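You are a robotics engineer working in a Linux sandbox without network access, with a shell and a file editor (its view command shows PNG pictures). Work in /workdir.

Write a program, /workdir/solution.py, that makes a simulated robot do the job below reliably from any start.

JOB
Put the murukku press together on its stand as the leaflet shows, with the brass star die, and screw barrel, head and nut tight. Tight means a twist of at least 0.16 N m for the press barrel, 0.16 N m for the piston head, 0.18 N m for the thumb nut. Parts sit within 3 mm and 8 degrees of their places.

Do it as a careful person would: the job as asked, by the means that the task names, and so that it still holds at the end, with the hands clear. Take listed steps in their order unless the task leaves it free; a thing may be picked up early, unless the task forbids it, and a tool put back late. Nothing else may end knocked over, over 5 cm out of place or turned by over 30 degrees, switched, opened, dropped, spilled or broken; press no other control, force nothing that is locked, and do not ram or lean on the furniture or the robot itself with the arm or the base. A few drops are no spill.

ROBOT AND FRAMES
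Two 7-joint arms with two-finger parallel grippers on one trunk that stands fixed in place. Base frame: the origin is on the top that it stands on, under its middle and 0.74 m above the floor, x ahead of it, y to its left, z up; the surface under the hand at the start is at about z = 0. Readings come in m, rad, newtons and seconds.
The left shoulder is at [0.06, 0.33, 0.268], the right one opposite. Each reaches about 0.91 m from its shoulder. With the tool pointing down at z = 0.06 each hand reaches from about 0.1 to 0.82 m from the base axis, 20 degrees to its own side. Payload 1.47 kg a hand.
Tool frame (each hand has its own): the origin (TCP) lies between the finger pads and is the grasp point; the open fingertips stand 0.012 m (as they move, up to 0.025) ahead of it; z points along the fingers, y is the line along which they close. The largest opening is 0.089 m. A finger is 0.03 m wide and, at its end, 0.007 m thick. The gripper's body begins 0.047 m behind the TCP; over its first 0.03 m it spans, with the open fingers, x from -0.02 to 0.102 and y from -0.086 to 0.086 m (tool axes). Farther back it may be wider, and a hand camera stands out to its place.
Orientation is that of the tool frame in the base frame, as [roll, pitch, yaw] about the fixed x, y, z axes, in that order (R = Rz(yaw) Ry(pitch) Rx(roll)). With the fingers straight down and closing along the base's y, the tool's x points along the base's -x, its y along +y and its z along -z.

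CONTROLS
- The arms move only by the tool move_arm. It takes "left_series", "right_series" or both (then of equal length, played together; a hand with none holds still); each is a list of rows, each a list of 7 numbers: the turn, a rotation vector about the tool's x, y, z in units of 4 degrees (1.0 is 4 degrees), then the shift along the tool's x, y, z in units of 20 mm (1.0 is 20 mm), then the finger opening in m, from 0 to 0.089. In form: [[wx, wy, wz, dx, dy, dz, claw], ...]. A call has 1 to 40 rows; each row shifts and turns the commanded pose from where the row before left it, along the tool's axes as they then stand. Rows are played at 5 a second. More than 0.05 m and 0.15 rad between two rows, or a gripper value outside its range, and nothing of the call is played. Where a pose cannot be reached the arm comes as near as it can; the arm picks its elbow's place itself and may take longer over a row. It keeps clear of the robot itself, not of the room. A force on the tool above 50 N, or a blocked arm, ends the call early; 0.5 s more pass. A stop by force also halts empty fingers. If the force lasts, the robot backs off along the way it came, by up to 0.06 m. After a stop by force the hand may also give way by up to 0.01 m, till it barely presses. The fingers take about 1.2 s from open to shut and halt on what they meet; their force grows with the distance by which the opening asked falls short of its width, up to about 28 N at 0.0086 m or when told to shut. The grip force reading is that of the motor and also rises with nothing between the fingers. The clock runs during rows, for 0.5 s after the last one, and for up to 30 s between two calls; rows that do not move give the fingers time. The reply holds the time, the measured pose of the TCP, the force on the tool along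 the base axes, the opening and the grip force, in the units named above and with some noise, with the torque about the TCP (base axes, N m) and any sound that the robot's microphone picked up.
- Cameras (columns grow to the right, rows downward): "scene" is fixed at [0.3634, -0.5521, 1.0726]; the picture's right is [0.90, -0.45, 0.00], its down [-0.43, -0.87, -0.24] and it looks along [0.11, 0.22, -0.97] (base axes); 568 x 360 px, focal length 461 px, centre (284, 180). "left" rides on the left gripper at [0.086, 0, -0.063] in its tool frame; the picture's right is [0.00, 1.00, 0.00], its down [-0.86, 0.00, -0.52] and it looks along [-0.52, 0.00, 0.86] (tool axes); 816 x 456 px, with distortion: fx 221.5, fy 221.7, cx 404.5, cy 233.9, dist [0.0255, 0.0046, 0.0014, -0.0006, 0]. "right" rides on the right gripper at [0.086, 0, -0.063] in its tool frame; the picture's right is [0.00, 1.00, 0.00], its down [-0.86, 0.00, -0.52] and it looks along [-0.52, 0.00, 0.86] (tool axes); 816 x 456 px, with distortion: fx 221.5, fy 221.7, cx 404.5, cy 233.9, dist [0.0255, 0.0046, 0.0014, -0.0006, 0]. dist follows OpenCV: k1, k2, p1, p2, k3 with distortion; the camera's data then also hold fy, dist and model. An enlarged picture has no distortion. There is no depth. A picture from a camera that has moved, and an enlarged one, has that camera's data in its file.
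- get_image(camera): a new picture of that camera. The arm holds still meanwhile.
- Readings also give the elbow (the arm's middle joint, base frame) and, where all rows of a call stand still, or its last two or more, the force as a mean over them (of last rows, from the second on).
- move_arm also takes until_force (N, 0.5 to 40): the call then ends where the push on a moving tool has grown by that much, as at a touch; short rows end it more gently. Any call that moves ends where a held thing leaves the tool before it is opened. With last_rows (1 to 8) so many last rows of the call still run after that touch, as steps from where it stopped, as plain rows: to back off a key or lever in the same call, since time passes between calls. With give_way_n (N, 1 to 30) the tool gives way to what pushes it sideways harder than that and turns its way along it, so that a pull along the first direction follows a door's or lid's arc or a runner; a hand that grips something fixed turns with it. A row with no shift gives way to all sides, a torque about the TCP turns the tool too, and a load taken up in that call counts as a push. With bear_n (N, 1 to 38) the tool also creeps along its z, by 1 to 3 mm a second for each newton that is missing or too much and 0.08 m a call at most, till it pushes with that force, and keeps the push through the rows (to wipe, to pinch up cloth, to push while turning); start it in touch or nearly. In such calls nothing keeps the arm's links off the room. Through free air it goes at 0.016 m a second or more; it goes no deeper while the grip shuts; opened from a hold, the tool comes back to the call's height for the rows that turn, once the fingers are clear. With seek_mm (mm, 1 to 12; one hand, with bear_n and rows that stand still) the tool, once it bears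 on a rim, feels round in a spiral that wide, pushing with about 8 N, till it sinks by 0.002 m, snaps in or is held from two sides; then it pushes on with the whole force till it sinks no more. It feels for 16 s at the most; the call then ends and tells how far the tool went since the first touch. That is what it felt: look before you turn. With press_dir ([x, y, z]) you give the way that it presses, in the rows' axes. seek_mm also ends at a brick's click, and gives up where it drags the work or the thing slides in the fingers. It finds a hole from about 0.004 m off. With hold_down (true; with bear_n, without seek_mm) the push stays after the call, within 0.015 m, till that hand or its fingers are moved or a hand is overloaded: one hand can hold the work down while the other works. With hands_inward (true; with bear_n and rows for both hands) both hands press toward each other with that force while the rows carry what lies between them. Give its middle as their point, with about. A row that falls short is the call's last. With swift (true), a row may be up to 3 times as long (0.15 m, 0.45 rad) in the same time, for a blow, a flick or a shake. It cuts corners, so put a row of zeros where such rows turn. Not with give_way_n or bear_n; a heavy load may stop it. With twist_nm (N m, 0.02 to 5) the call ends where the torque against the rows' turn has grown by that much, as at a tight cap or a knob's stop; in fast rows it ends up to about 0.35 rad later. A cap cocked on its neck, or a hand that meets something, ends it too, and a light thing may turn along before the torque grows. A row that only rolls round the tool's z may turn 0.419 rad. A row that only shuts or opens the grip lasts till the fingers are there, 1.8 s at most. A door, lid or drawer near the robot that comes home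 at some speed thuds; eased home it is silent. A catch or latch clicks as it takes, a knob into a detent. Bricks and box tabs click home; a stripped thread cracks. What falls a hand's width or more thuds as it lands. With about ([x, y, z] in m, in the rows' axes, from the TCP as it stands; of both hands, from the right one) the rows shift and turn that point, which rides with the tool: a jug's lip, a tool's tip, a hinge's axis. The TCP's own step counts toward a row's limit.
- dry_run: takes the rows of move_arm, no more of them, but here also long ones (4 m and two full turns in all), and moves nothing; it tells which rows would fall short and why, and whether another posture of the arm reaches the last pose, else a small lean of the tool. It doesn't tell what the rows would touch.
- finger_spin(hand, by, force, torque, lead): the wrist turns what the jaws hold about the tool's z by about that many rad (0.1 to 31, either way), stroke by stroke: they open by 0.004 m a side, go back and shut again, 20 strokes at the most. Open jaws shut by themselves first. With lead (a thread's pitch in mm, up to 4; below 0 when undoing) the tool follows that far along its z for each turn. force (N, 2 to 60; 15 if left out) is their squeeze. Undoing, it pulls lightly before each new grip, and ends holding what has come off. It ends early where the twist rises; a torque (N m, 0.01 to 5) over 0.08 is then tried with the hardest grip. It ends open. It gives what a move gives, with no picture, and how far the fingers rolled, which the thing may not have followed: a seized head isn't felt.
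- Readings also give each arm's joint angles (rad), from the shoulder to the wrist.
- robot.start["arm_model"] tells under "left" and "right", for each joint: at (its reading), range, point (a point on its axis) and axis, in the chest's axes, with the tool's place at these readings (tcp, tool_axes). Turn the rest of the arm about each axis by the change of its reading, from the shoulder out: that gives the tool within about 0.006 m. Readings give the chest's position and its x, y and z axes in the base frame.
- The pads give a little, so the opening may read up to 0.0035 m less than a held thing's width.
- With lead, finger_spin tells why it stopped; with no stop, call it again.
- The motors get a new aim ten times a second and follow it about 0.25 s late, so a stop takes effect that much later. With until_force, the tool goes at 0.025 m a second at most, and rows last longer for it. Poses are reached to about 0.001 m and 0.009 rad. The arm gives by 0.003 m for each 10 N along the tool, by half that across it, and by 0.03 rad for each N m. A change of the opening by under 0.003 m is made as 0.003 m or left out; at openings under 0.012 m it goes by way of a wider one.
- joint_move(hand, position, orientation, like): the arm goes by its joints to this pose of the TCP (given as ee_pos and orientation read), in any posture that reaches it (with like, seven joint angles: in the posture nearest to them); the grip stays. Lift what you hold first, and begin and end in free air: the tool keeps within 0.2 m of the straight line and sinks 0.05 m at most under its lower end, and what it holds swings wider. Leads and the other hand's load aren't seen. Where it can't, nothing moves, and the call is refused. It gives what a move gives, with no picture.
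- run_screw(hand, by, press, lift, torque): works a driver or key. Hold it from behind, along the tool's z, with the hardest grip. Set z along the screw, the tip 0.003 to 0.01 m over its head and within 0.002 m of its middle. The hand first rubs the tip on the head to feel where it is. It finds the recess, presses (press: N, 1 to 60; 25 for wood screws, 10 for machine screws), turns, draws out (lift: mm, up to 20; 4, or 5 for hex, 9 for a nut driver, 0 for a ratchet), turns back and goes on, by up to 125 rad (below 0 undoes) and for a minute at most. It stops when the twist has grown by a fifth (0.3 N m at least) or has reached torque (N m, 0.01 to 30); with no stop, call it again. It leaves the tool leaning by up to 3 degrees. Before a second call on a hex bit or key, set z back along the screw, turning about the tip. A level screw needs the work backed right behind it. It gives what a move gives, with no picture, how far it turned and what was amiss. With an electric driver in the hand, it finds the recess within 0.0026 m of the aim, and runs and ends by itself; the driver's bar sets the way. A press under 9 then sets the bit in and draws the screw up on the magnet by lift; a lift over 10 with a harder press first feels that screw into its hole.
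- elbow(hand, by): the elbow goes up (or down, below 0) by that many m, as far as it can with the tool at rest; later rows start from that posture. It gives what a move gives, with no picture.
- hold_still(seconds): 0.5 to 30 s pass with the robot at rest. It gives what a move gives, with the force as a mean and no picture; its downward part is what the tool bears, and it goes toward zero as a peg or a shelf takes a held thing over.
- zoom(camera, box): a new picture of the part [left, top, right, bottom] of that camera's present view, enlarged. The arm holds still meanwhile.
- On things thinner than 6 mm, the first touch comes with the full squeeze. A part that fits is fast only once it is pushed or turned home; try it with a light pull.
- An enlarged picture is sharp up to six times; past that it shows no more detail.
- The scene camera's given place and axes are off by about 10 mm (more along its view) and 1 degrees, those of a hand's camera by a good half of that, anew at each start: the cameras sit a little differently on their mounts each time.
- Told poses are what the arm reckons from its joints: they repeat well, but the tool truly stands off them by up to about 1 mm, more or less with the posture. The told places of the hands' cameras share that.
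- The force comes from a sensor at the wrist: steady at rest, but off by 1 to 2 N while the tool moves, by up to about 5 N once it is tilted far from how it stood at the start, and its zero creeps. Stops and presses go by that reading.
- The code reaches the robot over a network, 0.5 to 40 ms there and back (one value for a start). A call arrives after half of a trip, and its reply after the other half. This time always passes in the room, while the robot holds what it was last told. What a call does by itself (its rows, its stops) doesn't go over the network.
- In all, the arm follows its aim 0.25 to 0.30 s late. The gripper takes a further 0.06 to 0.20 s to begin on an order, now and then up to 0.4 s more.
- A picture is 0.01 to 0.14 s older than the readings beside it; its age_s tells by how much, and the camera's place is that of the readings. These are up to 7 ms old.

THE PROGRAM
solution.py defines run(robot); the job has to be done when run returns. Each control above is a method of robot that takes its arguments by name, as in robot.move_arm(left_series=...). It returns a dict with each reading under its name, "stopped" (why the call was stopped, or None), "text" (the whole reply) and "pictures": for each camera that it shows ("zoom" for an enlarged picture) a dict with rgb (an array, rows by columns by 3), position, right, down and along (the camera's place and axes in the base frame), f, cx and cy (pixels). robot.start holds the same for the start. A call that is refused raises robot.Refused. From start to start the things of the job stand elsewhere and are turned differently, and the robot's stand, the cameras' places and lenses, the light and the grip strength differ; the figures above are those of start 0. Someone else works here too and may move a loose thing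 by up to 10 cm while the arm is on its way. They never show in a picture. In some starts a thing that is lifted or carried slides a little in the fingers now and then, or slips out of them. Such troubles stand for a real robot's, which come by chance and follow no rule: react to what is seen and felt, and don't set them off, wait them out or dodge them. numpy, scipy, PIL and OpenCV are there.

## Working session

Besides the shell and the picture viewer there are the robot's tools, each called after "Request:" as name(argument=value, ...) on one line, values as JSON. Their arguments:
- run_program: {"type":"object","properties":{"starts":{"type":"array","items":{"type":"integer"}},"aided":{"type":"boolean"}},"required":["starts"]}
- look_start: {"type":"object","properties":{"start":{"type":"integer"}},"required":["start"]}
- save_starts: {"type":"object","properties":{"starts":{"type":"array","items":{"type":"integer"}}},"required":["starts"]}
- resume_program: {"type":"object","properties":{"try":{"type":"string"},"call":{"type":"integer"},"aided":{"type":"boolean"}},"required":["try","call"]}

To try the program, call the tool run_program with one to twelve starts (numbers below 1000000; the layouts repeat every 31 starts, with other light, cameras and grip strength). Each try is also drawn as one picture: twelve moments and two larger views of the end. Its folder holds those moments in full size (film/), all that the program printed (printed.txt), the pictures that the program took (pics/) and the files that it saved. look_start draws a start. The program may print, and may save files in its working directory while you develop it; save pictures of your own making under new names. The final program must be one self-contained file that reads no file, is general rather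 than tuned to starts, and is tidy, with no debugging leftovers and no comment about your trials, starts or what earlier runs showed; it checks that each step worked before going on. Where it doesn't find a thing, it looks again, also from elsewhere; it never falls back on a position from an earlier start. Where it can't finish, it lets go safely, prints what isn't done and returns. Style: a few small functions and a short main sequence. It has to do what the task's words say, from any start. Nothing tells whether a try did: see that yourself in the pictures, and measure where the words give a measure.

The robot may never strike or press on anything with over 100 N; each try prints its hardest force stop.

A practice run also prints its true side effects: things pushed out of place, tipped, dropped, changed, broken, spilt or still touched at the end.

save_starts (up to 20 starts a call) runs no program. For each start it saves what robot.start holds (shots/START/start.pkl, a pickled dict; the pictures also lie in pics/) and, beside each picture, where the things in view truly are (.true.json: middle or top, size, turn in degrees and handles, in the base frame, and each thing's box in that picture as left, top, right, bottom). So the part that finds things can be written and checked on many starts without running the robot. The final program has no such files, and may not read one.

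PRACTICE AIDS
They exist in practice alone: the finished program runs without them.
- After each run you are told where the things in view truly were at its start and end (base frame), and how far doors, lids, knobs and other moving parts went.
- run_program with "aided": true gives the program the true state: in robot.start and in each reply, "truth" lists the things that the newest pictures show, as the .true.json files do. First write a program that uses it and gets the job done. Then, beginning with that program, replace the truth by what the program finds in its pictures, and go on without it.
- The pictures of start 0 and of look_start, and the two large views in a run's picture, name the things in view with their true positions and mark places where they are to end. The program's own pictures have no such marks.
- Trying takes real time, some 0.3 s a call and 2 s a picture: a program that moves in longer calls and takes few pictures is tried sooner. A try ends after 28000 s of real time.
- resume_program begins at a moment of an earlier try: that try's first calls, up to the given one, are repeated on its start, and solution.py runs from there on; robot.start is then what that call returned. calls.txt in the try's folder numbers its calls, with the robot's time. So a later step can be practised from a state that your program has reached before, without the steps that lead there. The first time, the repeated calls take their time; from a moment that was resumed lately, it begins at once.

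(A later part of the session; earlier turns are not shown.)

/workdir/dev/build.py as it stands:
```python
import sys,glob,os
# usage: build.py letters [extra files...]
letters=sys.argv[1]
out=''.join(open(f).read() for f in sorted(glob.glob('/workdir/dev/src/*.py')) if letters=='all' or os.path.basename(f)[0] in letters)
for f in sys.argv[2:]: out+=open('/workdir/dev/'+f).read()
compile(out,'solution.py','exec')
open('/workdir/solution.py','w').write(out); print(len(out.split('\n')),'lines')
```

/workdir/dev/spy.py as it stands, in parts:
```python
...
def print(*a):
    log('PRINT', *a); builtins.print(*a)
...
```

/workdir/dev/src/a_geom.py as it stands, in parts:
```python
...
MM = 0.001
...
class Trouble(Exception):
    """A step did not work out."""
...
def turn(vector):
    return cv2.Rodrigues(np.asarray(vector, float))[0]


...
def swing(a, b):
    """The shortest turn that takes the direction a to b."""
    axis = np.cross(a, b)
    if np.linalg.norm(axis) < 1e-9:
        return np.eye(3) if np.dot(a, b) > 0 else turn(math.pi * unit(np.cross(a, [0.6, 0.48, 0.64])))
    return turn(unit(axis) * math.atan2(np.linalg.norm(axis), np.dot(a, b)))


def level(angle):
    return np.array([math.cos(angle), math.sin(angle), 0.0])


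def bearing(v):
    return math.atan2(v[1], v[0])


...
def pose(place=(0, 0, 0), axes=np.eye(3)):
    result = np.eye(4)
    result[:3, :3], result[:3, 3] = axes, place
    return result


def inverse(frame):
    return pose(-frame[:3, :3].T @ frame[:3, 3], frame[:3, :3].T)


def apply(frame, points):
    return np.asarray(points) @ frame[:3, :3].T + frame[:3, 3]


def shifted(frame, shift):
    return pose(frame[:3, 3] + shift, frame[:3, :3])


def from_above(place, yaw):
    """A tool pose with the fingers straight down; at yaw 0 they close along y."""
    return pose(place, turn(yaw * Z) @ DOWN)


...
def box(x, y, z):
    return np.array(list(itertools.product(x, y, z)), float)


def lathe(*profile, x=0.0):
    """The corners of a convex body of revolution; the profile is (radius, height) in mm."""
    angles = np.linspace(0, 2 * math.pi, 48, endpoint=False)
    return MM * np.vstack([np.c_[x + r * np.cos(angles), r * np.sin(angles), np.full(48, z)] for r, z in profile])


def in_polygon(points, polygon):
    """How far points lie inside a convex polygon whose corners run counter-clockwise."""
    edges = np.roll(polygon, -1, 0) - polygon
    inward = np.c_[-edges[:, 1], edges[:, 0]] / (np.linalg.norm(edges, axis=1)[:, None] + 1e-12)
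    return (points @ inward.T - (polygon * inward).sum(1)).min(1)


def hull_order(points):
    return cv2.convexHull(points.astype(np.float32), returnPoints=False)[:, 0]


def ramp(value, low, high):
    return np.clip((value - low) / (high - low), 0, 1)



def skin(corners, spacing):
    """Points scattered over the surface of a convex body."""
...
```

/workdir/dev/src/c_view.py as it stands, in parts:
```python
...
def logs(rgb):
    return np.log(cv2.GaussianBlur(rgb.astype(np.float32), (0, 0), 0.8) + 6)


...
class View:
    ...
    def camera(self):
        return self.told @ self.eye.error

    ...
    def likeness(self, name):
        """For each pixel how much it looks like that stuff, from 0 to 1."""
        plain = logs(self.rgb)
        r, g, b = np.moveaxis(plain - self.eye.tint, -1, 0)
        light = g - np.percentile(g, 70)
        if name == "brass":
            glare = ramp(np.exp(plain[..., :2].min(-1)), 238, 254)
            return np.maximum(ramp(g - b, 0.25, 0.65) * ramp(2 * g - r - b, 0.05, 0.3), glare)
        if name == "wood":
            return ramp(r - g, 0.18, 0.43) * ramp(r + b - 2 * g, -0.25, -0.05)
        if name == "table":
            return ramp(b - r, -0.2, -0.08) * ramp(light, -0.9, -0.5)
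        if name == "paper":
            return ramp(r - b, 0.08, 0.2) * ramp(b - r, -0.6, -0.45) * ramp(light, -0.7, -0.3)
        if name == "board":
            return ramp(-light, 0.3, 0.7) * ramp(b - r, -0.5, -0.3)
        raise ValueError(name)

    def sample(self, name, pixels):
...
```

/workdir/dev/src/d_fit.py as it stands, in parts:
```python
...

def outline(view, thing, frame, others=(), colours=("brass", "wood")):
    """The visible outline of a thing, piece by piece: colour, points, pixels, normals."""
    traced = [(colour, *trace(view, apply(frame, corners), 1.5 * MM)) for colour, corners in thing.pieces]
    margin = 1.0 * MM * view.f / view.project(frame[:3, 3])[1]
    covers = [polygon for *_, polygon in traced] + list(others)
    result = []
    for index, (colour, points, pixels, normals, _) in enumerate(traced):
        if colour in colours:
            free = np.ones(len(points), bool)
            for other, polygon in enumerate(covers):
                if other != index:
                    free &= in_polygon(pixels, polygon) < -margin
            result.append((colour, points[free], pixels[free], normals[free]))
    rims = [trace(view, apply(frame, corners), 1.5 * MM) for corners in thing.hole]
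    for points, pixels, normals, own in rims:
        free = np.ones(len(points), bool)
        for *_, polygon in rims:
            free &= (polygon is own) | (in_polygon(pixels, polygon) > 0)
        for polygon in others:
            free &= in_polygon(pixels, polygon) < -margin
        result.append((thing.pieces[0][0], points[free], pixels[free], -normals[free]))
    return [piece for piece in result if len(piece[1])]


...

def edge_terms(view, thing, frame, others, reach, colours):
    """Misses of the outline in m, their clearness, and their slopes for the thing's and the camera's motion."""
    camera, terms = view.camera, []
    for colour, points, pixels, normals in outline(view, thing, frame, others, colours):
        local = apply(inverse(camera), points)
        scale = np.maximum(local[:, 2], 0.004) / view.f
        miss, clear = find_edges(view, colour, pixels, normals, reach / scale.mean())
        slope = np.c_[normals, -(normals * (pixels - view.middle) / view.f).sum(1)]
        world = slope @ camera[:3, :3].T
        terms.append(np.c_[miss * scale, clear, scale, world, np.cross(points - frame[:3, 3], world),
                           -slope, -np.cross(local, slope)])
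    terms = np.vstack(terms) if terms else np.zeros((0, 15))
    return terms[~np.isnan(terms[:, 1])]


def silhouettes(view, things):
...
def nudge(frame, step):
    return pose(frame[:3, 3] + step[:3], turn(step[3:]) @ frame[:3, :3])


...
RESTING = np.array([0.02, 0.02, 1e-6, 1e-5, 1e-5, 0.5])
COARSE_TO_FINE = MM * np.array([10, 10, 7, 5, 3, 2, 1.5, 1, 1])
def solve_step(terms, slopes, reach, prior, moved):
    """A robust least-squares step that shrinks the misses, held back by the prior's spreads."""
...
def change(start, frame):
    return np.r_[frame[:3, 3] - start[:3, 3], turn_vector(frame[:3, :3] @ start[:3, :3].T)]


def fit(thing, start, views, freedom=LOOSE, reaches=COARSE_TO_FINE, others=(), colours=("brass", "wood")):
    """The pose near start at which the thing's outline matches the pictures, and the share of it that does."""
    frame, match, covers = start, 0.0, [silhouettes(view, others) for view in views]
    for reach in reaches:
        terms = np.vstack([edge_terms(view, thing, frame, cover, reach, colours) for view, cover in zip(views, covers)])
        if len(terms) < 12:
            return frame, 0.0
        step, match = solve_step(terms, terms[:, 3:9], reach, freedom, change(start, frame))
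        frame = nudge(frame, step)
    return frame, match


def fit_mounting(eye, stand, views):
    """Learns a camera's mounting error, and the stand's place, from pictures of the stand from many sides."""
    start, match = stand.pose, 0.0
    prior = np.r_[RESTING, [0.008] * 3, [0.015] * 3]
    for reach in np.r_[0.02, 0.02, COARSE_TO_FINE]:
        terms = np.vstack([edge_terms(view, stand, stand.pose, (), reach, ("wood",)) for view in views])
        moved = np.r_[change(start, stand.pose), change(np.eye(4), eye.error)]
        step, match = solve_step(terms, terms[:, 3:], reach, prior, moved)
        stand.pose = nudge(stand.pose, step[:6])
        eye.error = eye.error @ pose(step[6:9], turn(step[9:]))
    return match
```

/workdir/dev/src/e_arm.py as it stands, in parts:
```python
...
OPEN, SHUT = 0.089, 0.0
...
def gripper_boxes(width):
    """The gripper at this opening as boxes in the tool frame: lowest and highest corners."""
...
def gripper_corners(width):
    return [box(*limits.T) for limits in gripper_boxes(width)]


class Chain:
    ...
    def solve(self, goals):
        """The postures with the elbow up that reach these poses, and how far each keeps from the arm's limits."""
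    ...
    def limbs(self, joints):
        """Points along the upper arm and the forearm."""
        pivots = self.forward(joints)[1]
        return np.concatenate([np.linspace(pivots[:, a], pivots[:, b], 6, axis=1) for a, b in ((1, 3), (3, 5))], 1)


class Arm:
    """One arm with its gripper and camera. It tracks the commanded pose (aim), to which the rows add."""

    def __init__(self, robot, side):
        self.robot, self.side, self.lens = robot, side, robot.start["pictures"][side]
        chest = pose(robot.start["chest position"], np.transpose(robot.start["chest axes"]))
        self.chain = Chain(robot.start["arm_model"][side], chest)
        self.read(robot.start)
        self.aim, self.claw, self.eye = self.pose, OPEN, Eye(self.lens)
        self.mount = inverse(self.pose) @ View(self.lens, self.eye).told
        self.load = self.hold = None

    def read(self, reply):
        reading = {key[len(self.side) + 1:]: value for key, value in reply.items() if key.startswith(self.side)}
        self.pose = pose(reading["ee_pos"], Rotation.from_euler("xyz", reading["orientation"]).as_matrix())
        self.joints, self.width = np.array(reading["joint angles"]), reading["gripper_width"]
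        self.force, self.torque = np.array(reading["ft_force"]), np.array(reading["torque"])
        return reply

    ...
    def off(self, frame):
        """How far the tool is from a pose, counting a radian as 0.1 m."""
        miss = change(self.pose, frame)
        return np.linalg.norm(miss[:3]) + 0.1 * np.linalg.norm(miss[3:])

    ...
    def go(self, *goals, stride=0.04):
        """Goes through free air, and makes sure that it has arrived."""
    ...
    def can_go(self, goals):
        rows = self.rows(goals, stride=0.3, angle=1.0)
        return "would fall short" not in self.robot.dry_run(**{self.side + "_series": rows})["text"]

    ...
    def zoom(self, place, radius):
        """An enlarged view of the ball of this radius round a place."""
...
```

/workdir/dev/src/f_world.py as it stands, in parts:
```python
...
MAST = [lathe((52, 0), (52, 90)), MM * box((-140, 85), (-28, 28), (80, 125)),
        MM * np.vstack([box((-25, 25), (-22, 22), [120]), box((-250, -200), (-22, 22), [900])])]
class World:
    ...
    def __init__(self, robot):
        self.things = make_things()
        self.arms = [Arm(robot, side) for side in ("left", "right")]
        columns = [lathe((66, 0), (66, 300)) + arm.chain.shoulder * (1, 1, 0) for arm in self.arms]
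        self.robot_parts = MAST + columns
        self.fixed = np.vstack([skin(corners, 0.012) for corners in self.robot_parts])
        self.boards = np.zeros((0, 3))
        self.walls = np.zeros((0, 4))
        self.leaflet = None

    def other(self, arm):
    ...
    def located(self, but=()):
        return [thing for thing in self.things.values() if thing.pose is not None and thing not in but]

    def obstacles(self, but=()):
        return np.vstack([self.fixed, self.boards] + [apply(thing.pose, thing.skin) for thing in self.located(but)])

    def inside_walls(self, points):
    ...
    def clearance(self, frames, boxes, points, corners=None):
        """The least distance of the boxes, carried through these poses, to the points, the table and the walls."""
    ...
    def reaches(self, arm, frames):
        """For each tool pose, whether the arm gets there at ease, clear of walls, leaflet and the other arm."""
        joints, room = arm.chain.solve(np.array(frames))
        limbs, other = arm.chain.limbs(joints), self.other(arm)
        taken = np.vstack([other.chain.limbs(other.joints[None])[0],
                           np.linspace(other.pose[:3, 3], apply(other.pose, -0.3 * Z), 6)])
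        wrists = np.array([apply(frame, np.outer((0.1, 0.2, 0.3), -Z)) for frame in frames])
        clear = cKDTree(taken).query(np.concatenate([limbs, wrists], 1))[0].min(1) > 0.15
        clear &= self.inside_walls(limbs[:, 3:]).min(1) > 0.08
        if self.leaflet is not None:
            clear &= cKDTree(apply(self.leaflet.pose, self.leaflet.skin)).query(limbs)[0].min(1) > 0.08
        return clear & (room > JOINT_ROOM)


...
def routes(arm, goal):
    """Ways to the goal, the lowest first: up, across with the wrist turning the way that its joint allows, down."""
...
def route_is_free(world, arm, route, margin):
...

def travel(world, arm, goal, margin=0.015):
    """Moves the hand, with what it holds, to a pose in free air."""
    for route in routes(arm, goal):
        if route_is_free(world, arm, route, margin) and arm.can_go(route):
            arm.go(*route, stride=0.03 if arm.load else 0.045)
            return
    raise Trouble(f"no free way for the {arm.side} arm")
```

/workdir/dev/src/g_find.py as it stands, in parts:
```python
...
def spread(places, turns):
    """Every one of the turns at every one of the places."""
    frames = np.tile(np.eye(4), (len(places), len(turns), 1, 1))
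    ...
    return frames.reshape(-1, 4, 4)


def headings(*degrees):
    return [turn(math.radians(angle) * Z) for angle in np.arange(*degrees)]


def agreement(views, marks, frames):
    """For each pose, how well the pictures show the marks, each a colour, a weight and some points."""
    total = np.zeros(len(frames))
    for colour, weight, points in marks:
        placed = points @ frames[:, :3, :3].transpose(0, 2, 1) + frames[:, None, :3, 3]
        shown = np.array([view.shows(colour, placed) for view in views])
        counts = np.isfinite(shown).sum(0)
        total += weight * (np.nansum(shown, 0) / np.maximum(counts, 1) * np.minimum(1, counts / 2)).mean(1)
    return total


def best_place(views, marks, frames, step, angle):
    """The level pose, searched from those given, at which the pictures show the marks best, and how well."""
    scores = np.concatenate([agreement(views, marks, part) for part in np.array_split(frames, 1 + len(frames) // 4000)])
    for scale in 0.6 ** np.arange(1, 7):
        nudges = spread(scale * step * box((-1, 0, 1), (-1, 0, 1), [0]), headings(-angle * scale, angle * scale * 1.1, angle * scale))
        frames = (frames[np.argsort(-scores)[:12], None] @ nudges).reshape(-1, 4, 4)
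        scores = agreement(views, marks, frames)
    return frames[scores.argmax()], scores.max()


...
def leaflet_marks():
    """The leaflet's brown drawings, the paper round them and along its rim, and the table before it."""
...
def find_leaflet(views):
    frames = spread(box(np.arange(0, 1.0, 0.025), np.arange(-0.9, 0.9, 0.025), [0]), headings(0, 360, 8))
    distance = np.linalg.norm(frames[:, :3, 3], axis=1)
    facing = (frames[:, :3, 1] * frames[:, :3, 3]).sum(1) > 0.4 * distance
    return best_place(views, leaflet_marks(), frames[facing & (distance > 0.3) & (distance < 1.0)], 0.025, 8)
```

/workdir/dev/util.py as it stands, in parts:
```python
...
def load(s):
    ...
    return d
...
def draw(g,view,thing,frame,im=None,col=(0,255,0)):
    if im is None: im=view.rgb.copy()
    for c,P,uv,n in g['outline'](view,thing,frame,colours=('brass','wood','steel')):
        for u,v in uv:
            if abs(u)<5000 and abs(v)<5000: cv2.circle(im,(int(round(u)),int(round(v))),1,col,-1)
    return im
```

View /workdir/dev/a.png

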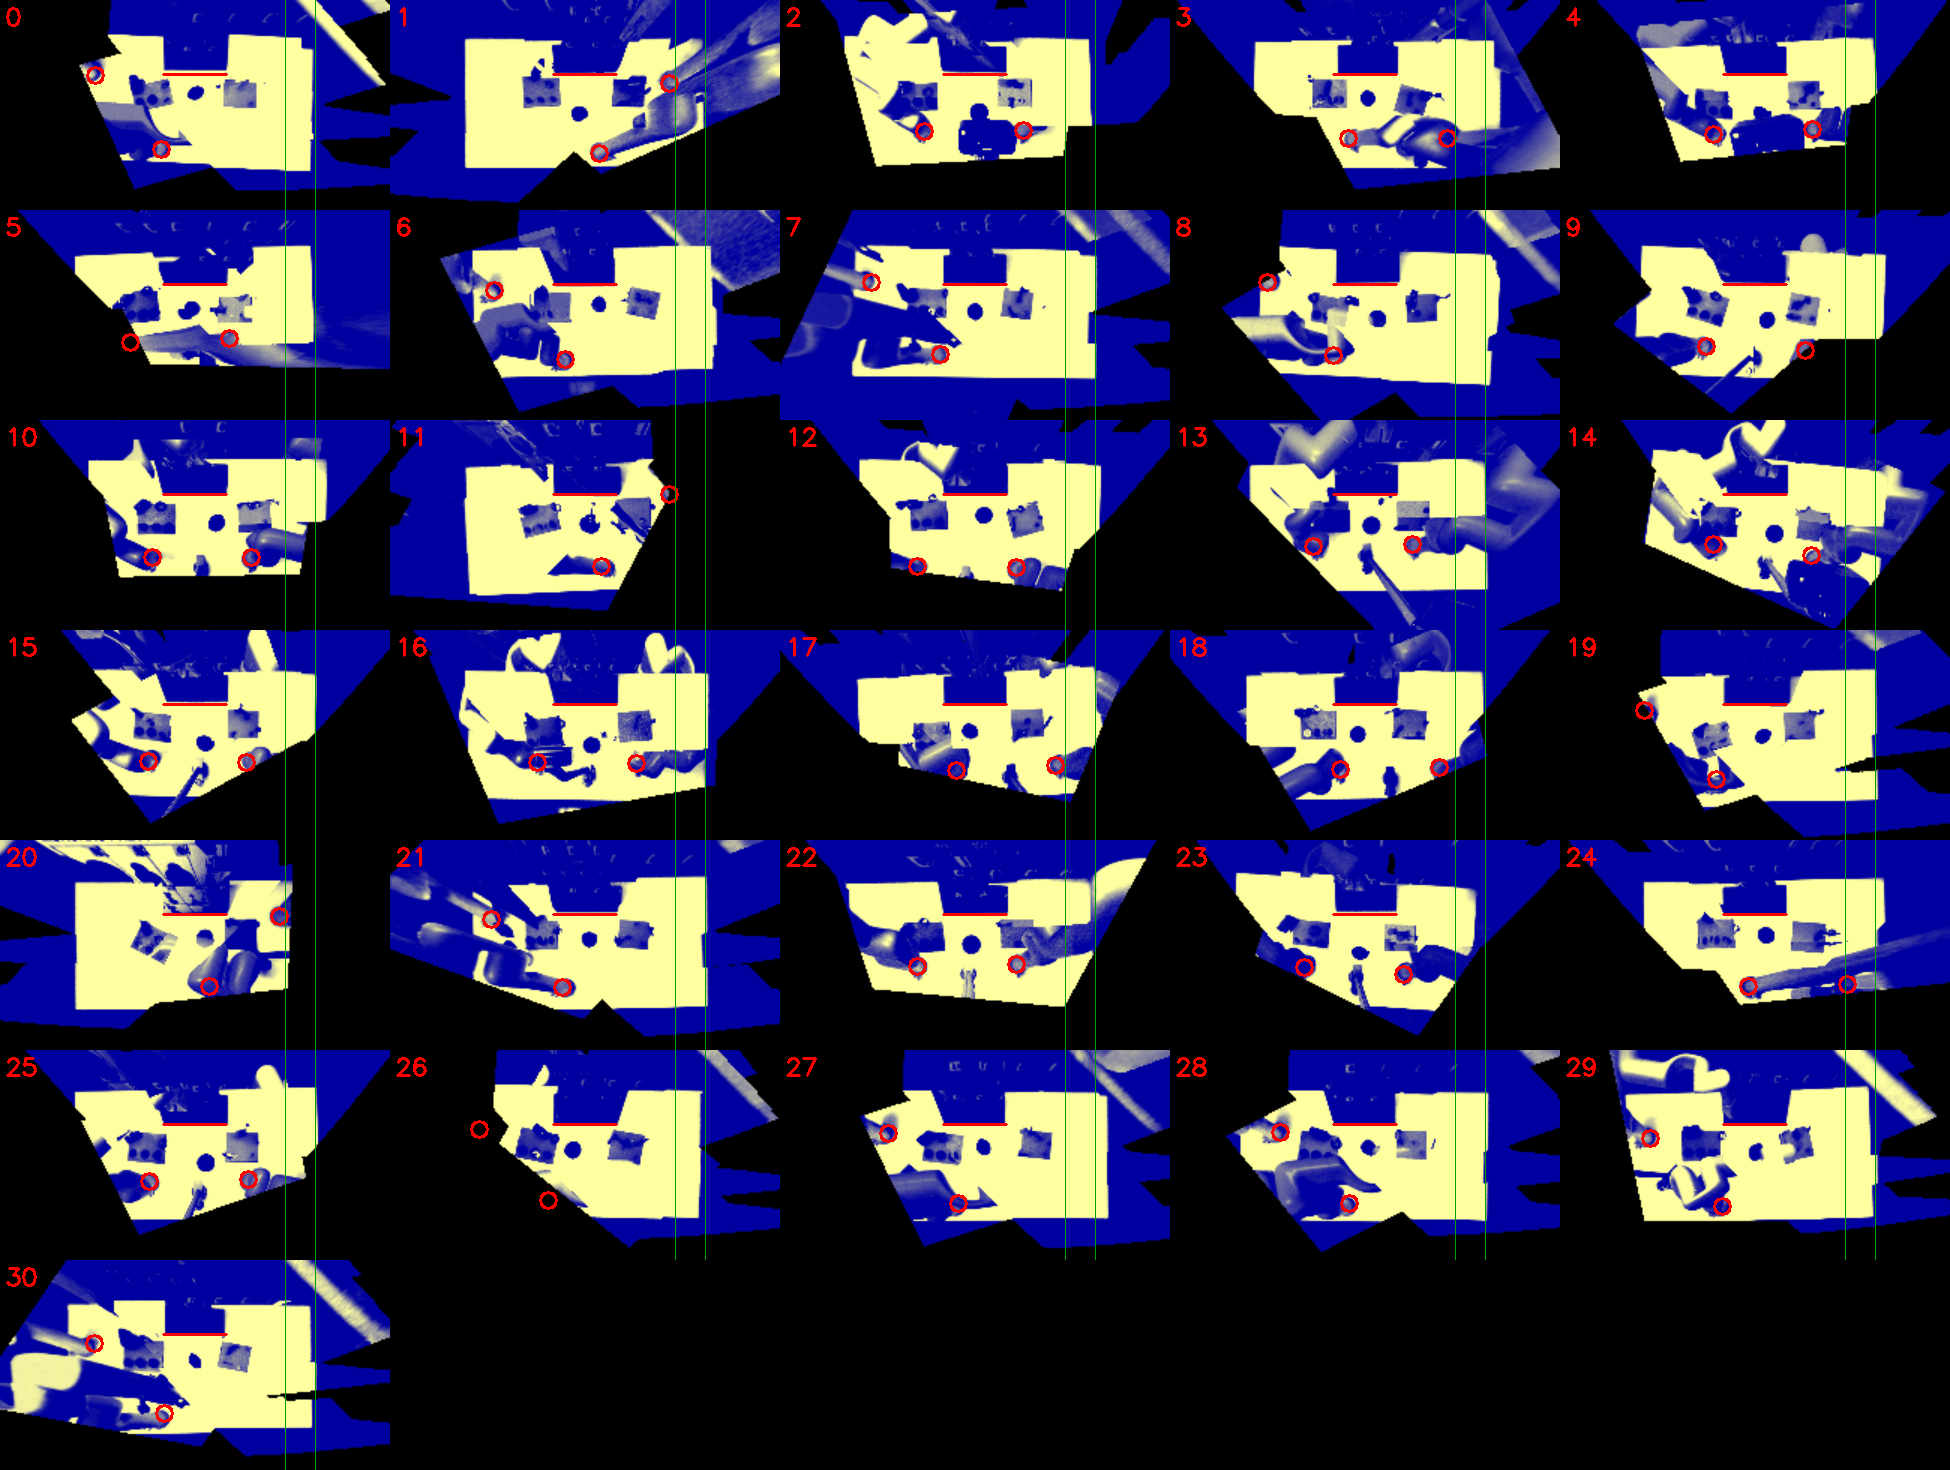

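```bash
cd /workdir; python - <<'E'
s=open('dev/src/c_view.py').read()
s=s.replace('''        raise ValueError(name)
''','''        across = 0.12 * self.f * max(0.3, -self.camera[2, 2]) / self.camera[2, 3]
        small = cv2.medianBlur(self.rgb[::4, ::4].copy(), int(np.clip(across // 8 * 2 + 1, 5, 199)))
        rise = plain - logs(cv2.resize(small, self.rgb.shape[1::-1]))
        stands_out = np.maximum(rise[..., 1], 0) + 3 * np.maximum(rise[..., 0] - rise[..., 2], 0)
        return ramp(stands_out, 0.15, 0.65) * ramp(b - r, -0.65, -0.45)
''')
s=s.replace('''from 0 to 1."""
        plain''','''from 0 to 1; steel is grey on a plain ground."""
        plain''')
open('dev/src/c_view.py','w').write(s)

s=open('dev/src/d_fit.py').read()
s=s.replace('def outline(view, thing, frame, others=(), colours=("brass", "wood")):','def outline(view, thing, frame, others=()):')
s=s.replace('if colour in colours:','if colour in thing.colours:')
s=s.replace('def edge_terms(view, thing, frame, others, reach, colours):','def edge_terms(view, thing, frame, others, reach):')
s=s.replace('outline(view, thing, frame, others, colours)','outline(view, thing, frame, others)')
s=s.replace('others=(), colours=("brass", "wood")):','others=()):').replace('cover, reach, colours)','cover, reach)')
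s=s[:s.index('def fit_mounting')]+'''def fit_mounting(eye, stand, views, others):
    """Learns a camera's mounting error, and the stand's place, from pictures of the stand from many sides."""
    start, match = stand.pose, 0.0
    prior = np.r_[RESTING, [0.008] * 3, [0.015] * 3]
    for reach in np.r_[0.02, 0.02, COARSE_TO_FINE]:
        terms = np.vstack([edge_terms(view, stand, stand.pose, silhouettes(view, others), reach) for view in views])
        moved = np.r_[change(start, stand.pose), change(np.eye(4), eye.error)]
        step, match = solve_step(terms, terms[:, 3:], reach, prior, moved)
        stand.pose = nudge(stand.pose, step[:6])
        eye.error = eye.error @ pose(step[6:9], turn(step[9:]))
    return match
'''
open('dev/src/d_fit.py','w').write(s)
s=open('dev/util.py').read().replace(",colours=('brass','wood','steel')","")
open('dev/util.py','w').write(s)

s=open('dev/src/a_geom.py').read().replace('''    return np.clip((value - low) / (high - low), 0, 1)



''','''    return np.clip((value - low) / (high - low), 0, 1)


''')
open('dev/src/a_geom.py','w').write(s)
E
cat > dev/src/b_parts.py <<'E'


# ---------------------------------------------------------------- the things

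class Thing:
    """Convex pieces, each with its colour, round an upright z axis that starts at the foot.

    A waist is a round stretch to take it by: its x, its lowest and highest z and its width, in mm.
    The rests are the angles about x, in degrees, at which it can lie.
    """

    def __init__(self, name, pieces, waists=(), rests=(0,), hole=(), spacing=3.5 * MM):
        self.name, self.pieces, self.waists, self.rests, self.hole = name, pieces, MM * np.array(waists), rests, hole
        self.colours = [name for name in ("brass", "wood") if name in dict(pieces)] or ["steel"]
        self.corners = np.vstack([points for _, points in pieces])
        self.skin = np.vstack([skin(points, spacing) for _, points in pieces])
        self.middle = (self.corners.min(0) + self.corners.max(0)) / 2
        self.radius = np.linalg.norm(self.corners - self.middle, axis=1).max()
        self.height = self.corners[:, 2].max()
        self.pose = None

    @property
    def centre(self):
        return apply(self.pose, self.middle)


def make_things():
    disc = lathe((24.5, 0), (24.5, 2.4))
    lever = MM * np.vstack([box([0], (-7, 7), (0.5, 4.2)), box([66], (-8.5, 8.5), (0.5, 4.2))])
    things = [
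        Thing("stand", [("shade", lathe((58, 0), (58, 16))),
                        ("wood", lathe((58, 16), (58, 19.6), (57.3, 21.3), (55.6, 22)))]),
        Thing("barrel", [("brass", lathe((24.5, 0), (25, 8), (25, 87), (24.5, 95)))], [(0, 70, 86, 50)], (0, 90)),
        Thing("ring", [("brass", lathe((29, 0), (29, 16)))], [(0, 7, 16, 58)], (0, 90, 180),
              [lathe((18, 0)), lathe((18, 3)), lathe((25.5, 16))]),
        Thing("head", [("brass", lathe((20, 0), (21.8, 2), (21.8, 6))), ("brass", lathe((8, 6), (8, 13))),
                       ("steel", lathe((6, 13), (6, 102))), ("brass", lathe((29, 71.5), (29, 87))),
                       ("brass", lathe((10, 87), (9, 97))), ("steel", lathe((8, 102), (8, 107))),
                       ("steel", MM * box((-4, 4), (-4, 4), (107, 118))), ("steel", lathe((3, 118), (3, 131)))],
              [(0, 71.5, 87, 58)], (0, 84, 120)),
        Thing("star die", [("brass", disc)], [(0, -3.5, 2.4, 49)]),
        Thing("crank", [("brass", lathe((10.5, 0), (10.5, 12))), ("brass", lever),
                        ("wood", lathe((8, 4.2), (10, 30), (9.5, 40), (7, 46), x=63))],
              [(0, 2, 12, 21), (63, 22, 40, 20)], (0, 90, -90)),
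        Thing("nut", [("brass", lathe((8, 0), (8, 4.5))), ("brass", lathe((14, 4.5), (14, 14)))],
              [(0, 4.5, 14, 28)], (0, 50, 90, 180)),
        Thing("copper die", [("wood", disc)]),
        Thing("steel die", [("steel", disc)]),
        Thing("washer", [("steel", lathe((11, 0), (11, 3)))], [(0, -3, 3, 22)]),
    ]
    return {thing.name: thing for thing in things}


LEVELS = (0.0, 0.012, 0.021)
BOARD_SIZES = ((0.25, 0.2), (0.22, 0.2))
LEAFLET = MM * np.vstack([box((-210, 210), (-97, 97), [0]), box((-210, 210), (43, 97), [265])])
E
python - <<'E'
s=open('/workdir/dev/src/g_find.py').read()
s=s.replace('''        nudges = spread(scale * step * box((-1, 0, 1), (-1, 0, 1), [0]), headings(-angle * scale, angle * scale * 1.1, angle * scale))
''','''        turns = [turn(math.radians(sign * scale * angle) * Z) for sign in (-1, 0, 1)]
        nudges = spread(scale * step * box((-1, 0, 1), (-1, 0, 1), [0]), turns)
''')
s=s.replace('''    total = np.zeros(len(frames))
''','''    if len(frames) > 4000:
        return np.concatenate([agreement(views, marks, half) for half in np.array_split(frames, 2)])
    total = np.zeros(len(frames))
''').replace('''    scores = np.concatenate([agreement(views, marks, part) for part in np.array_split(frames, 1 + len(frames) // 4000)])
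''','''    scores = agreement(views, marks, frames)
''')
s=s.replace('''def headings(*degrees):
    return [turn(math.radians(angle) * Z) for angle in np.arange(*degrees)]
''','''def headings(step, end=360):
    return [turn(math.radians(angle) * Z) for angle in range(0, end, step)]


def grid(middle, half, step):
    line = np.arange(-half, half, step)
    return np.dstack([*np.meshgrid(line + middle[0], line + middle[1]), np.zeros((len(line),) * 2)]).reshape(-1, 3)
''').replace('''spread(box(np.arange(0, 1.0, 0.025), np.arange(-0.9, 0.9, 0.025), [0]), headings(0, 360, 8))''','''spread(grid((0, 0), 1.0, 0.025), headings(8))''')
s=s.replace('''    return best_place(views, leaflet_marks(), frames[facing & (distance > 0.3) & (distance < 1.0)], 0.025, 8)''','''    ahead = (frames[:, 0, 3] > 0) & (distance > 0.3) & (distance < 1.0)
    return best_place(views, leaflet_marks(), frames[facing & ahead], 0.025, 8)''')
s+='''

def rim(half, beyond, height):
    """Points that run round a rectangle, this far outside it."""
    (x, y), along = np.array(half) + beyond, np.linspace(-0.9, 0.9, 7)
    return np.vstack([box(x * along, (-y, y), [height]), box((-x, x), y * along, [height])])


def find_board(views, size, middle):
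    """Points on the top of the board that lies near a place."""
    half, top = np.array(size) / 2, LEVELS[1]
    marks = [("board", 0.5, rim(half, -0.008, top)), ("table", -0.5, rim(half, -0.008, top)),
             ("table", 0.5, rim(half, 0.012, 0)), ("board", -0.5, rim(half, 0.012, 0))]
    frame, _ = best_place(views, marks, spread(grid(middle, 0.2, 0.016), headings(6, 180)), 0.016, 6)
    return apply(frame, box(*(np.linspace(-length, length, 45) for length in half), [top]))


def resting(thing, angle):
    """The pose of a thing that lies at this angle with its middle above the origin."""
    axes = turn(math.radians(angle) * X)
    return pose(-((thing.corners - thing.middle) @ axes[2]).min() * Z, axes) @ pose(-thing.middle)


def marks_of(thing, frame):
    """Points that show the colours of a thing in this pose, seen from above, and points round it that do not."""
    pieces = [(colour, apply(frame, corners)) for colour, corners in thing.pieces if colour in thing.colours]
    points = np.random.default_rng(0).uniform(-1, 1, (4000, 2)) * (thing.radius + 0.012)
    depths = np.array([in_polygon(points, corners[hull_order(corners[:, :2]), :2]) for _, corners in pieces])
    if thing.hole and abs(frame[2, 2]) > 0.9:
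        depths = np.minimum(depths, np.linalg.norm(points, axis=1) - thing.hole[0][:, 0].max())
    nearest, depth = depths.argmax(0), depths.max(0)
    points = np.c_[points, np.array([corners[:, 2].mean() for _, corners in pieces])[nearest]]
    colours = np.array([colour for colour, _ in pieces])[nearest]
    inside, outside = np.flatnonzero(depth > 2 * MM)[:30], np.flatnonzero(np.abs(depth + 0.008) < 0.003)[:30]
    return [(thing.colours[0], -1.0, points[outside])] + [
        (colour, np.mean(colours[inside] == colour), points[inside][colours[inside] == colour])
        for colour in set(colours[inside])]


def proposals(thing, views, middle, half, others):
    """Poses within a square at which the pictures show something like the thing."""
    step = thing.radius / 5
    places = grid(middle, half, step)
    patch = [(thing.colours[0], 1.0, np.zeros((1, 3)))]
    coloured = np.max([agreement(views, patch, spread(places + z * Z, [np.eye(3)])) for z in (0.003, 0.022)], 0) > 0.45
    taken = [apply(other.pose, other.skin)[:, :2] for other in others if other.name != "stand"]
    free = cKDTree(np.vstack(taken + [[(9, 9)]])).query(places[:, :2])[0] > 4 * MM
    near = cKDTree(np.vstack([places[coloured & free], 9 * Z])).query(places)[0] < 0.7 * thing.radius
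    places = np.vstack([places[near & free] + z * Z for z in LEVELS])
    for angle in thing.rests if len(places) else ():
        frame = resting(thing, angle)
        is_round = angle % 180 == 0 and thing.name != "crank"
        frames = spread(places, headings(360 if is_round else 20))
        scores = agreement(views, marks_of(thing, frame), frames)
        for _ in range(4):
            best = frames[scores.argmax()]
            if scores.max() > 0.25:
                yield best @ frame
            alike = (np.linalg.norm(frames[:, :2, 3] - best[:2, 3], axis=1) < thing.radius / 2)
            scores[alike & (frames[:, :3, 0] @ best[:3, 0] > 0)] = -1


def settle(thing, start, views, others):
    """The pose near start that matches the pictures, put level where the thing stands flat, and its match."""
    frame, match = fit(thing, start, views, others=others)
    upright = swing(frame[:3, 2], np.sign(frame[2, 2]) * Z) @ frame[:3, :3]
    flat = pose(apply(frame, thing.middle), upright) @ pose(-thing.middle)
    low = apply(flat, thing.corners)[:, 2].min()
    drop = min((height - low for height in LEVELS), key=abs)
    if abs(frame[2, 2]) > 0.95 and abs(drop) < 5 * MM:
        flat, flat_match = fit(thing, shifted(flat, drop * Z), views, RESTING, COARSE_TO_FINE[3:], others)
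        if flat_match > match - 0.12 or abs(frame[2, 2]) > 0.995:
            return flat, max(match, flat_match)
    return frame, match
'''
open('/workdir/dev/src/g_find.py','w').write(s)

s=open('/workdir/dev/src/e_arm.py').read()
s=s.replace('''        self.load = self.hold = None
''','''        self.load = self.hold = None
        outward = level(bearing(self.pose[:3, 3] - self.chain.shoulder))
        self.home = from_above(self.chain.shoulder * (1, 1, 0) + 0.25 * outward + 0.55 * Z, bearing(-outward))
        self.post = self.home
''')
s=s.replace('''It tracks the commanded pose (aim), to which the rows add."""''','''It tracks the commanded pose (aim), to which the rows add.

    Its post is where it waits while the other arm works; its hold is the pose of its load in the tool frame.
    """''')
open('/workdir/dev/src/e_arm.py','w').write(s)

s=open('/workdir/dev/src/f_world.py').read()
s=s.replace('''        self.robot_parts = MAST + columns
        self.fixed = np.vstack([skin(corners, 0.012) for corners in self.robot_parts])
        self.boards = np.zeros((0, 3))
        self.walls = np.zeros((0, 4))
        self.leaflet = None
''','''        self.robot_skin = np.vstack([skin(corners, 0.012) for corners in MAST + columns])
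        self.leaflet = Thing("leaflet", [("paper", LEAFLET)], spacing=0.012)
        self.walls, self.boards, self.bare = np.zeros((0, 4)), np.zeros((0, 3)), np.zeros((0, 3))
        self.stack = []

    def place_leaflet(self, frame):
        """The leaflet stands against the back wall; the bench is taken to end a little beyond the robot's work."""
        self.leaflet.pose = frame
        shoulders = apply(inverse(frame), [arm.chain.shoulder for arm in self.arms])[:, 0]
        limits = [(-Y, 0.1), (-X, max(0.72, shoulders.max() + 0.15)), (X, max(0.72, 0.25 - shoulders.min()))]
        self.walls = np.array([[*inward, distance] for inward, distance in limits]) @ inverse(frame)
''')
s=s.replace('''        return np.vstack([self.fixed, self.boards] + [apply(thing.pose, thing.skin) for thing in self.located(but)])
''','''        things = self.located(but) + [self.leaflet]
        hands = [apply(arm.post, skin(corners, 0.008))
                 for arm in self.arms if arm.post is not arm.home for corners in gripper_corners(arm.width)]
        return np.vstack([self.robot_skin, self.boards] + hands + [apply(thing.pose, thing.skin) for thing in things])
''')
s=s.replace('''        taken = np.vstack([other.chain.limbs(other.joints[None])[0],
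                           np.linspace(other.pose[:3, 3], apply(other.pose, -0.3 * Z), 6)])
''','''        taken = np.vstack([other.chain.limbs(other.chain.solve(other.post[None])[0])[0],
                           np.linspace(other.post[:3, 3], apply(other.post, -0.3 * Z), 6)])
''').replace('''        if self.leaflet is not None:
            clear &= cKDTree''','''        clear &= cKDTree''')
s=s[:s.index('def travel(')]+'''def find_route(world, arm, goal, margin=0.015):
    """A free way to a pose, once the other arm has gone to its post; None if there is none."""
    other = world.other(arm)
    if other.off(other.post) > 0.03:
        follow(other, first_free(world, other, other.post, margin))
    return first_free(world, arm, goal, margin)


def first_free(world, arm, goal, margin):
    return next((route for route in routes(arm, goal)
                 if route_is_free(world, arm, route, margin) and arm.can_go(route)), None)


def follow(arm, route):
    if route is None:
        raise Trouble(f"no free way for the {arm.side} arm")
    arm.go(*route, stride=0.03 if arm.load else 0.045)


def travel(world, arm, goal):
    """Moves the hand, with what it holds, to a pose in free air."""
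    follow(arm, find_route(world, arm, goal))
'''
open('/workdir/dev/src/f_world.py','w').write(s)
E
cat > dev/src/h_look.py <<'E'


# ---------------------------------------------------------------- looking round

YAWS = np.radians(np.arange(0, 360, 15))
GOOD_MATCH = 0.5


def viewpoints(world, arm, place, height):
    """Poses from which an arm's camera sees a place, with their wrist angles, lines of sight and costs."""
    backs = np.repeat((0.0, 0.05, 0.1, 0.15, 0.22), len(YAWS))
    frames = np.array([from_above(place * (1, 1, 0) + height * Z - back * level(yaw), yaw)
                       for back, yaw in zip(backs, itertools.cycle(YAWS))])
    points, hand = world.obstacles(), gripper_boxes(OPEN)
    fine = [reached and world.clearance([frame], hand, points) > 0.02
            for frame, reached in zip(frames, world.reaches(arm, frames))]
    sights = (frames[fine] @ arm.mount)[:, :3, 3] - place
    wrists = arm.chain.solve(frames)[0][fine, 6]
    return frames[fine], wrists, sights / np.linalg.norm(sights, axis=1)[:, None], 4 * backs[fine]


def best_viewer(world, place, height):
    """The arm that sees a place best from two sides, preferring one that is calibrated and at work."""
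    def cost(arm):
        _, _, sights, costs = viewpoints(world, arm, place, height)
        pairs = costs + costs[:, None] - 2 * np.minimum(np.linalg.norm(sights - sights[:, None], axis=2), 0.8)
        return pairs.min(initial=9.0) + 0.7 * (not arm.eye.calibrated) + 0.15 * (arm.off(arm.home) < 0.03)
    return min(world.arms, key=cost)


def look_round(world, arm, place, radius, heights):
    """Enlarged views of a place, one from each height, from sides as different as they can be."""
    views, earlier = [], []
    arm.claw = OPEN
    for height in heights:
        frames, wrists, sights, costs = viewpoints(world, arm, place, height)
        turning = np.abs(wrists - arm.joints[6])
        if earlier:
            costs = costs + 0.03 * turning - 2 * np.minimum(cKDTree(earlier).query(sights)[0], 0.8)
        elif len(costs):
            costs = costs + 0.1 * turning - 2 * np.minimum(np.linalg.norm(sights - sights[:, None], axis=2)
                                                          - costs / 2, 0.8).max(1)
        for index in np.argsort(costs)[:8]:
            route = find_route(world, arm, frames[index])
            if route:
                follow(arm, route)
                views.append(arm.zoom(place, radius))
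                earlier.append(sights[index])
                break
    return views


def identify(world, thing, views, middle, half):
    """Looks for a thing in the pictures, within a square; notes its pose and tells whether it was found."""
    others = world.located(but=[thing])
    starts = proposals(thing, views, middle, half, others)
    results = [settle(thing, start, views, others) for start in starts]
    frame, match = max(results, key=lambda result: result[1], default=(None, 0.0))
    if match > GOOD_MATCH:
        thing.pose = frame
    return match > GOOD_MATCH


def calibrate(world, arm):
    stand = world.things["stand"]
    views = look_round(world, arm, stand.centre, 0.1, (0.24, 0.14, 0.22, 0.14))
    if len(views) < 3 or fit_mounting(arm.eye, stand, views, world.located(but=[stand])) < 0.7:
        raise Trouble(f"the {arm.side} camera has no clear view of the stand")
    arm.eye.calibrated = True


def stations(world):
    """Places that cover the bench in front of the leaflet: the row along the leaflet first."""
    return apply(world.leaflet.pose, [(x, y, 0) for y in (-0.24, -0.52) for x in (-0.39, -0.13, 0.13, 0.39)])


def view_station(world, place):
    arm = best_viewer(world, place, 0.27)
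    if not arm.eye.calibrated and world.things["stand"].pose is not None:
        calibrate(world, arm)
    return look_round(world, arm, place, 0.19, (0.27, 0.27))
E
sed -i '/^YAWS = /d' dev/src/h_grasp.py; mv dev/src/h_grasp.py dev/src/i_grasp.py; python dev/build.py abcdefgh
```

```text
931 lines
```

```bash
cd /workdir; ls runs/013_start28 runs/013_start28/pics | head -40; cat runs/013_start28/pics/$(ls runs/013_start28/pics | grep zoom | grep json | head -1); df -h /workdir | tail -1; python - <<'E'
import pickle
d=pickle.load(open('shots/28/start.pkl','rb')); print(d.keys()); print(d['arm_model']['left']['range'])
E
grep -h -m3 'REFUSED' runs/*/log.txt | cut -c1-300 | head; grep -h 'dry ' runs/*/log.txt | cut -c1-400 | head -5
```

```text
runs/013_start28:
calls.txt
film
film.png
log.txt
pics
printed.txt
solution.py

runs/013_start28/pics:
000_left.json
000_left.png
000_right.json
000_right.png
000_scene.json
000_scene.png
001_scene.json
001_scene.png
006_zoom.json
006_zoom.png
009_zoom.json
009_zoom.png
013_zoom.json
013_zoom.png
016_zoom.json
016_zoom.png
020_zoom.json
020_zoom.png
023_zoom.json
023_zoom.png
027_zoom.json
027_zoom.png
031_zoom.json
031_zoom.png
035_zoom.json
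035_zoom.png
038_zoom.json
038_zoom.png
042_zoom.json
042_zoom.png
{"position": [0.4831, -0.2379, 0.2223], "right": [-0.9038, -0.428, 0.0021], "down": [-0.3643, 0.772, 0.5207], "along": [-0.2244, 0.4699, -0.8537], "f": 592.6, "cx": 353.5, "cy": 268.6, "age_s": 0.131}/dev/vda        252G  1.8G   80G   3% /
dict_keys(['stopped', 'text', 'time', 'left_ee_pos', 'left_orientation', 'left_ft_force', 'left_torque', 'left_gripper_width', 'left_gripper_force', 'left_joint angles', 'left_elbow', 'right_ee_pos', 'right_orientation', 'right_ft_force', 'right_torque', 'right_gripper_width', 'right_gripper_force', 'right_joint angles', 'right_elbow', 'chest position', 'chest axes', 'pictures', 'arm_model'])
[[-3.05433, 3.05433], [-2.02458, 2.05949], [-3.05433, 3.05433], [-0.05236, 3.15905], [-3.05433, 3.05433], [-1.65806, 3.10669], [-3.05433, 3.05433]]
  #6 dry left left hand would fall short: row 13, 14, 15, 16, 17 (row 13: the arm would meet the other arm; short by 0.035 m and 0.227 rad; another posture of the arm reaches the last pose)
  #7 dry left left hand would fall short: row 8, 9, 10, 11, 12, 13, 14, 15, 16, 17 (row 8: the arm would meet the other arm; short by 0.037 m and 0.279 rad; another posture of the arm reaches the last pose)
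  #8 dry left left hand would fall short: row 13, 14, 15, 16, 17 (row 13: the arm would meet the other arm; short by 0.035 m and 0.227 rad; another posture of the arm reaches the last pose)
  #9 dry left left hand would fall short: row 8, 9, 10, 11, 12, 13, 14, 15, 16, 17 (row 8: the arm would meet the other arm; short by 0.037 m and 0.279 rad; another posture of the arm reaches the last pose)
  #10 dry left left hand would fall short: row 13, 14, 15, 16, 17 (row 13: the arm would meet the other arm; short by 0.035 m and 0.227 rad; another posture of the arm reaches the last pose)
```

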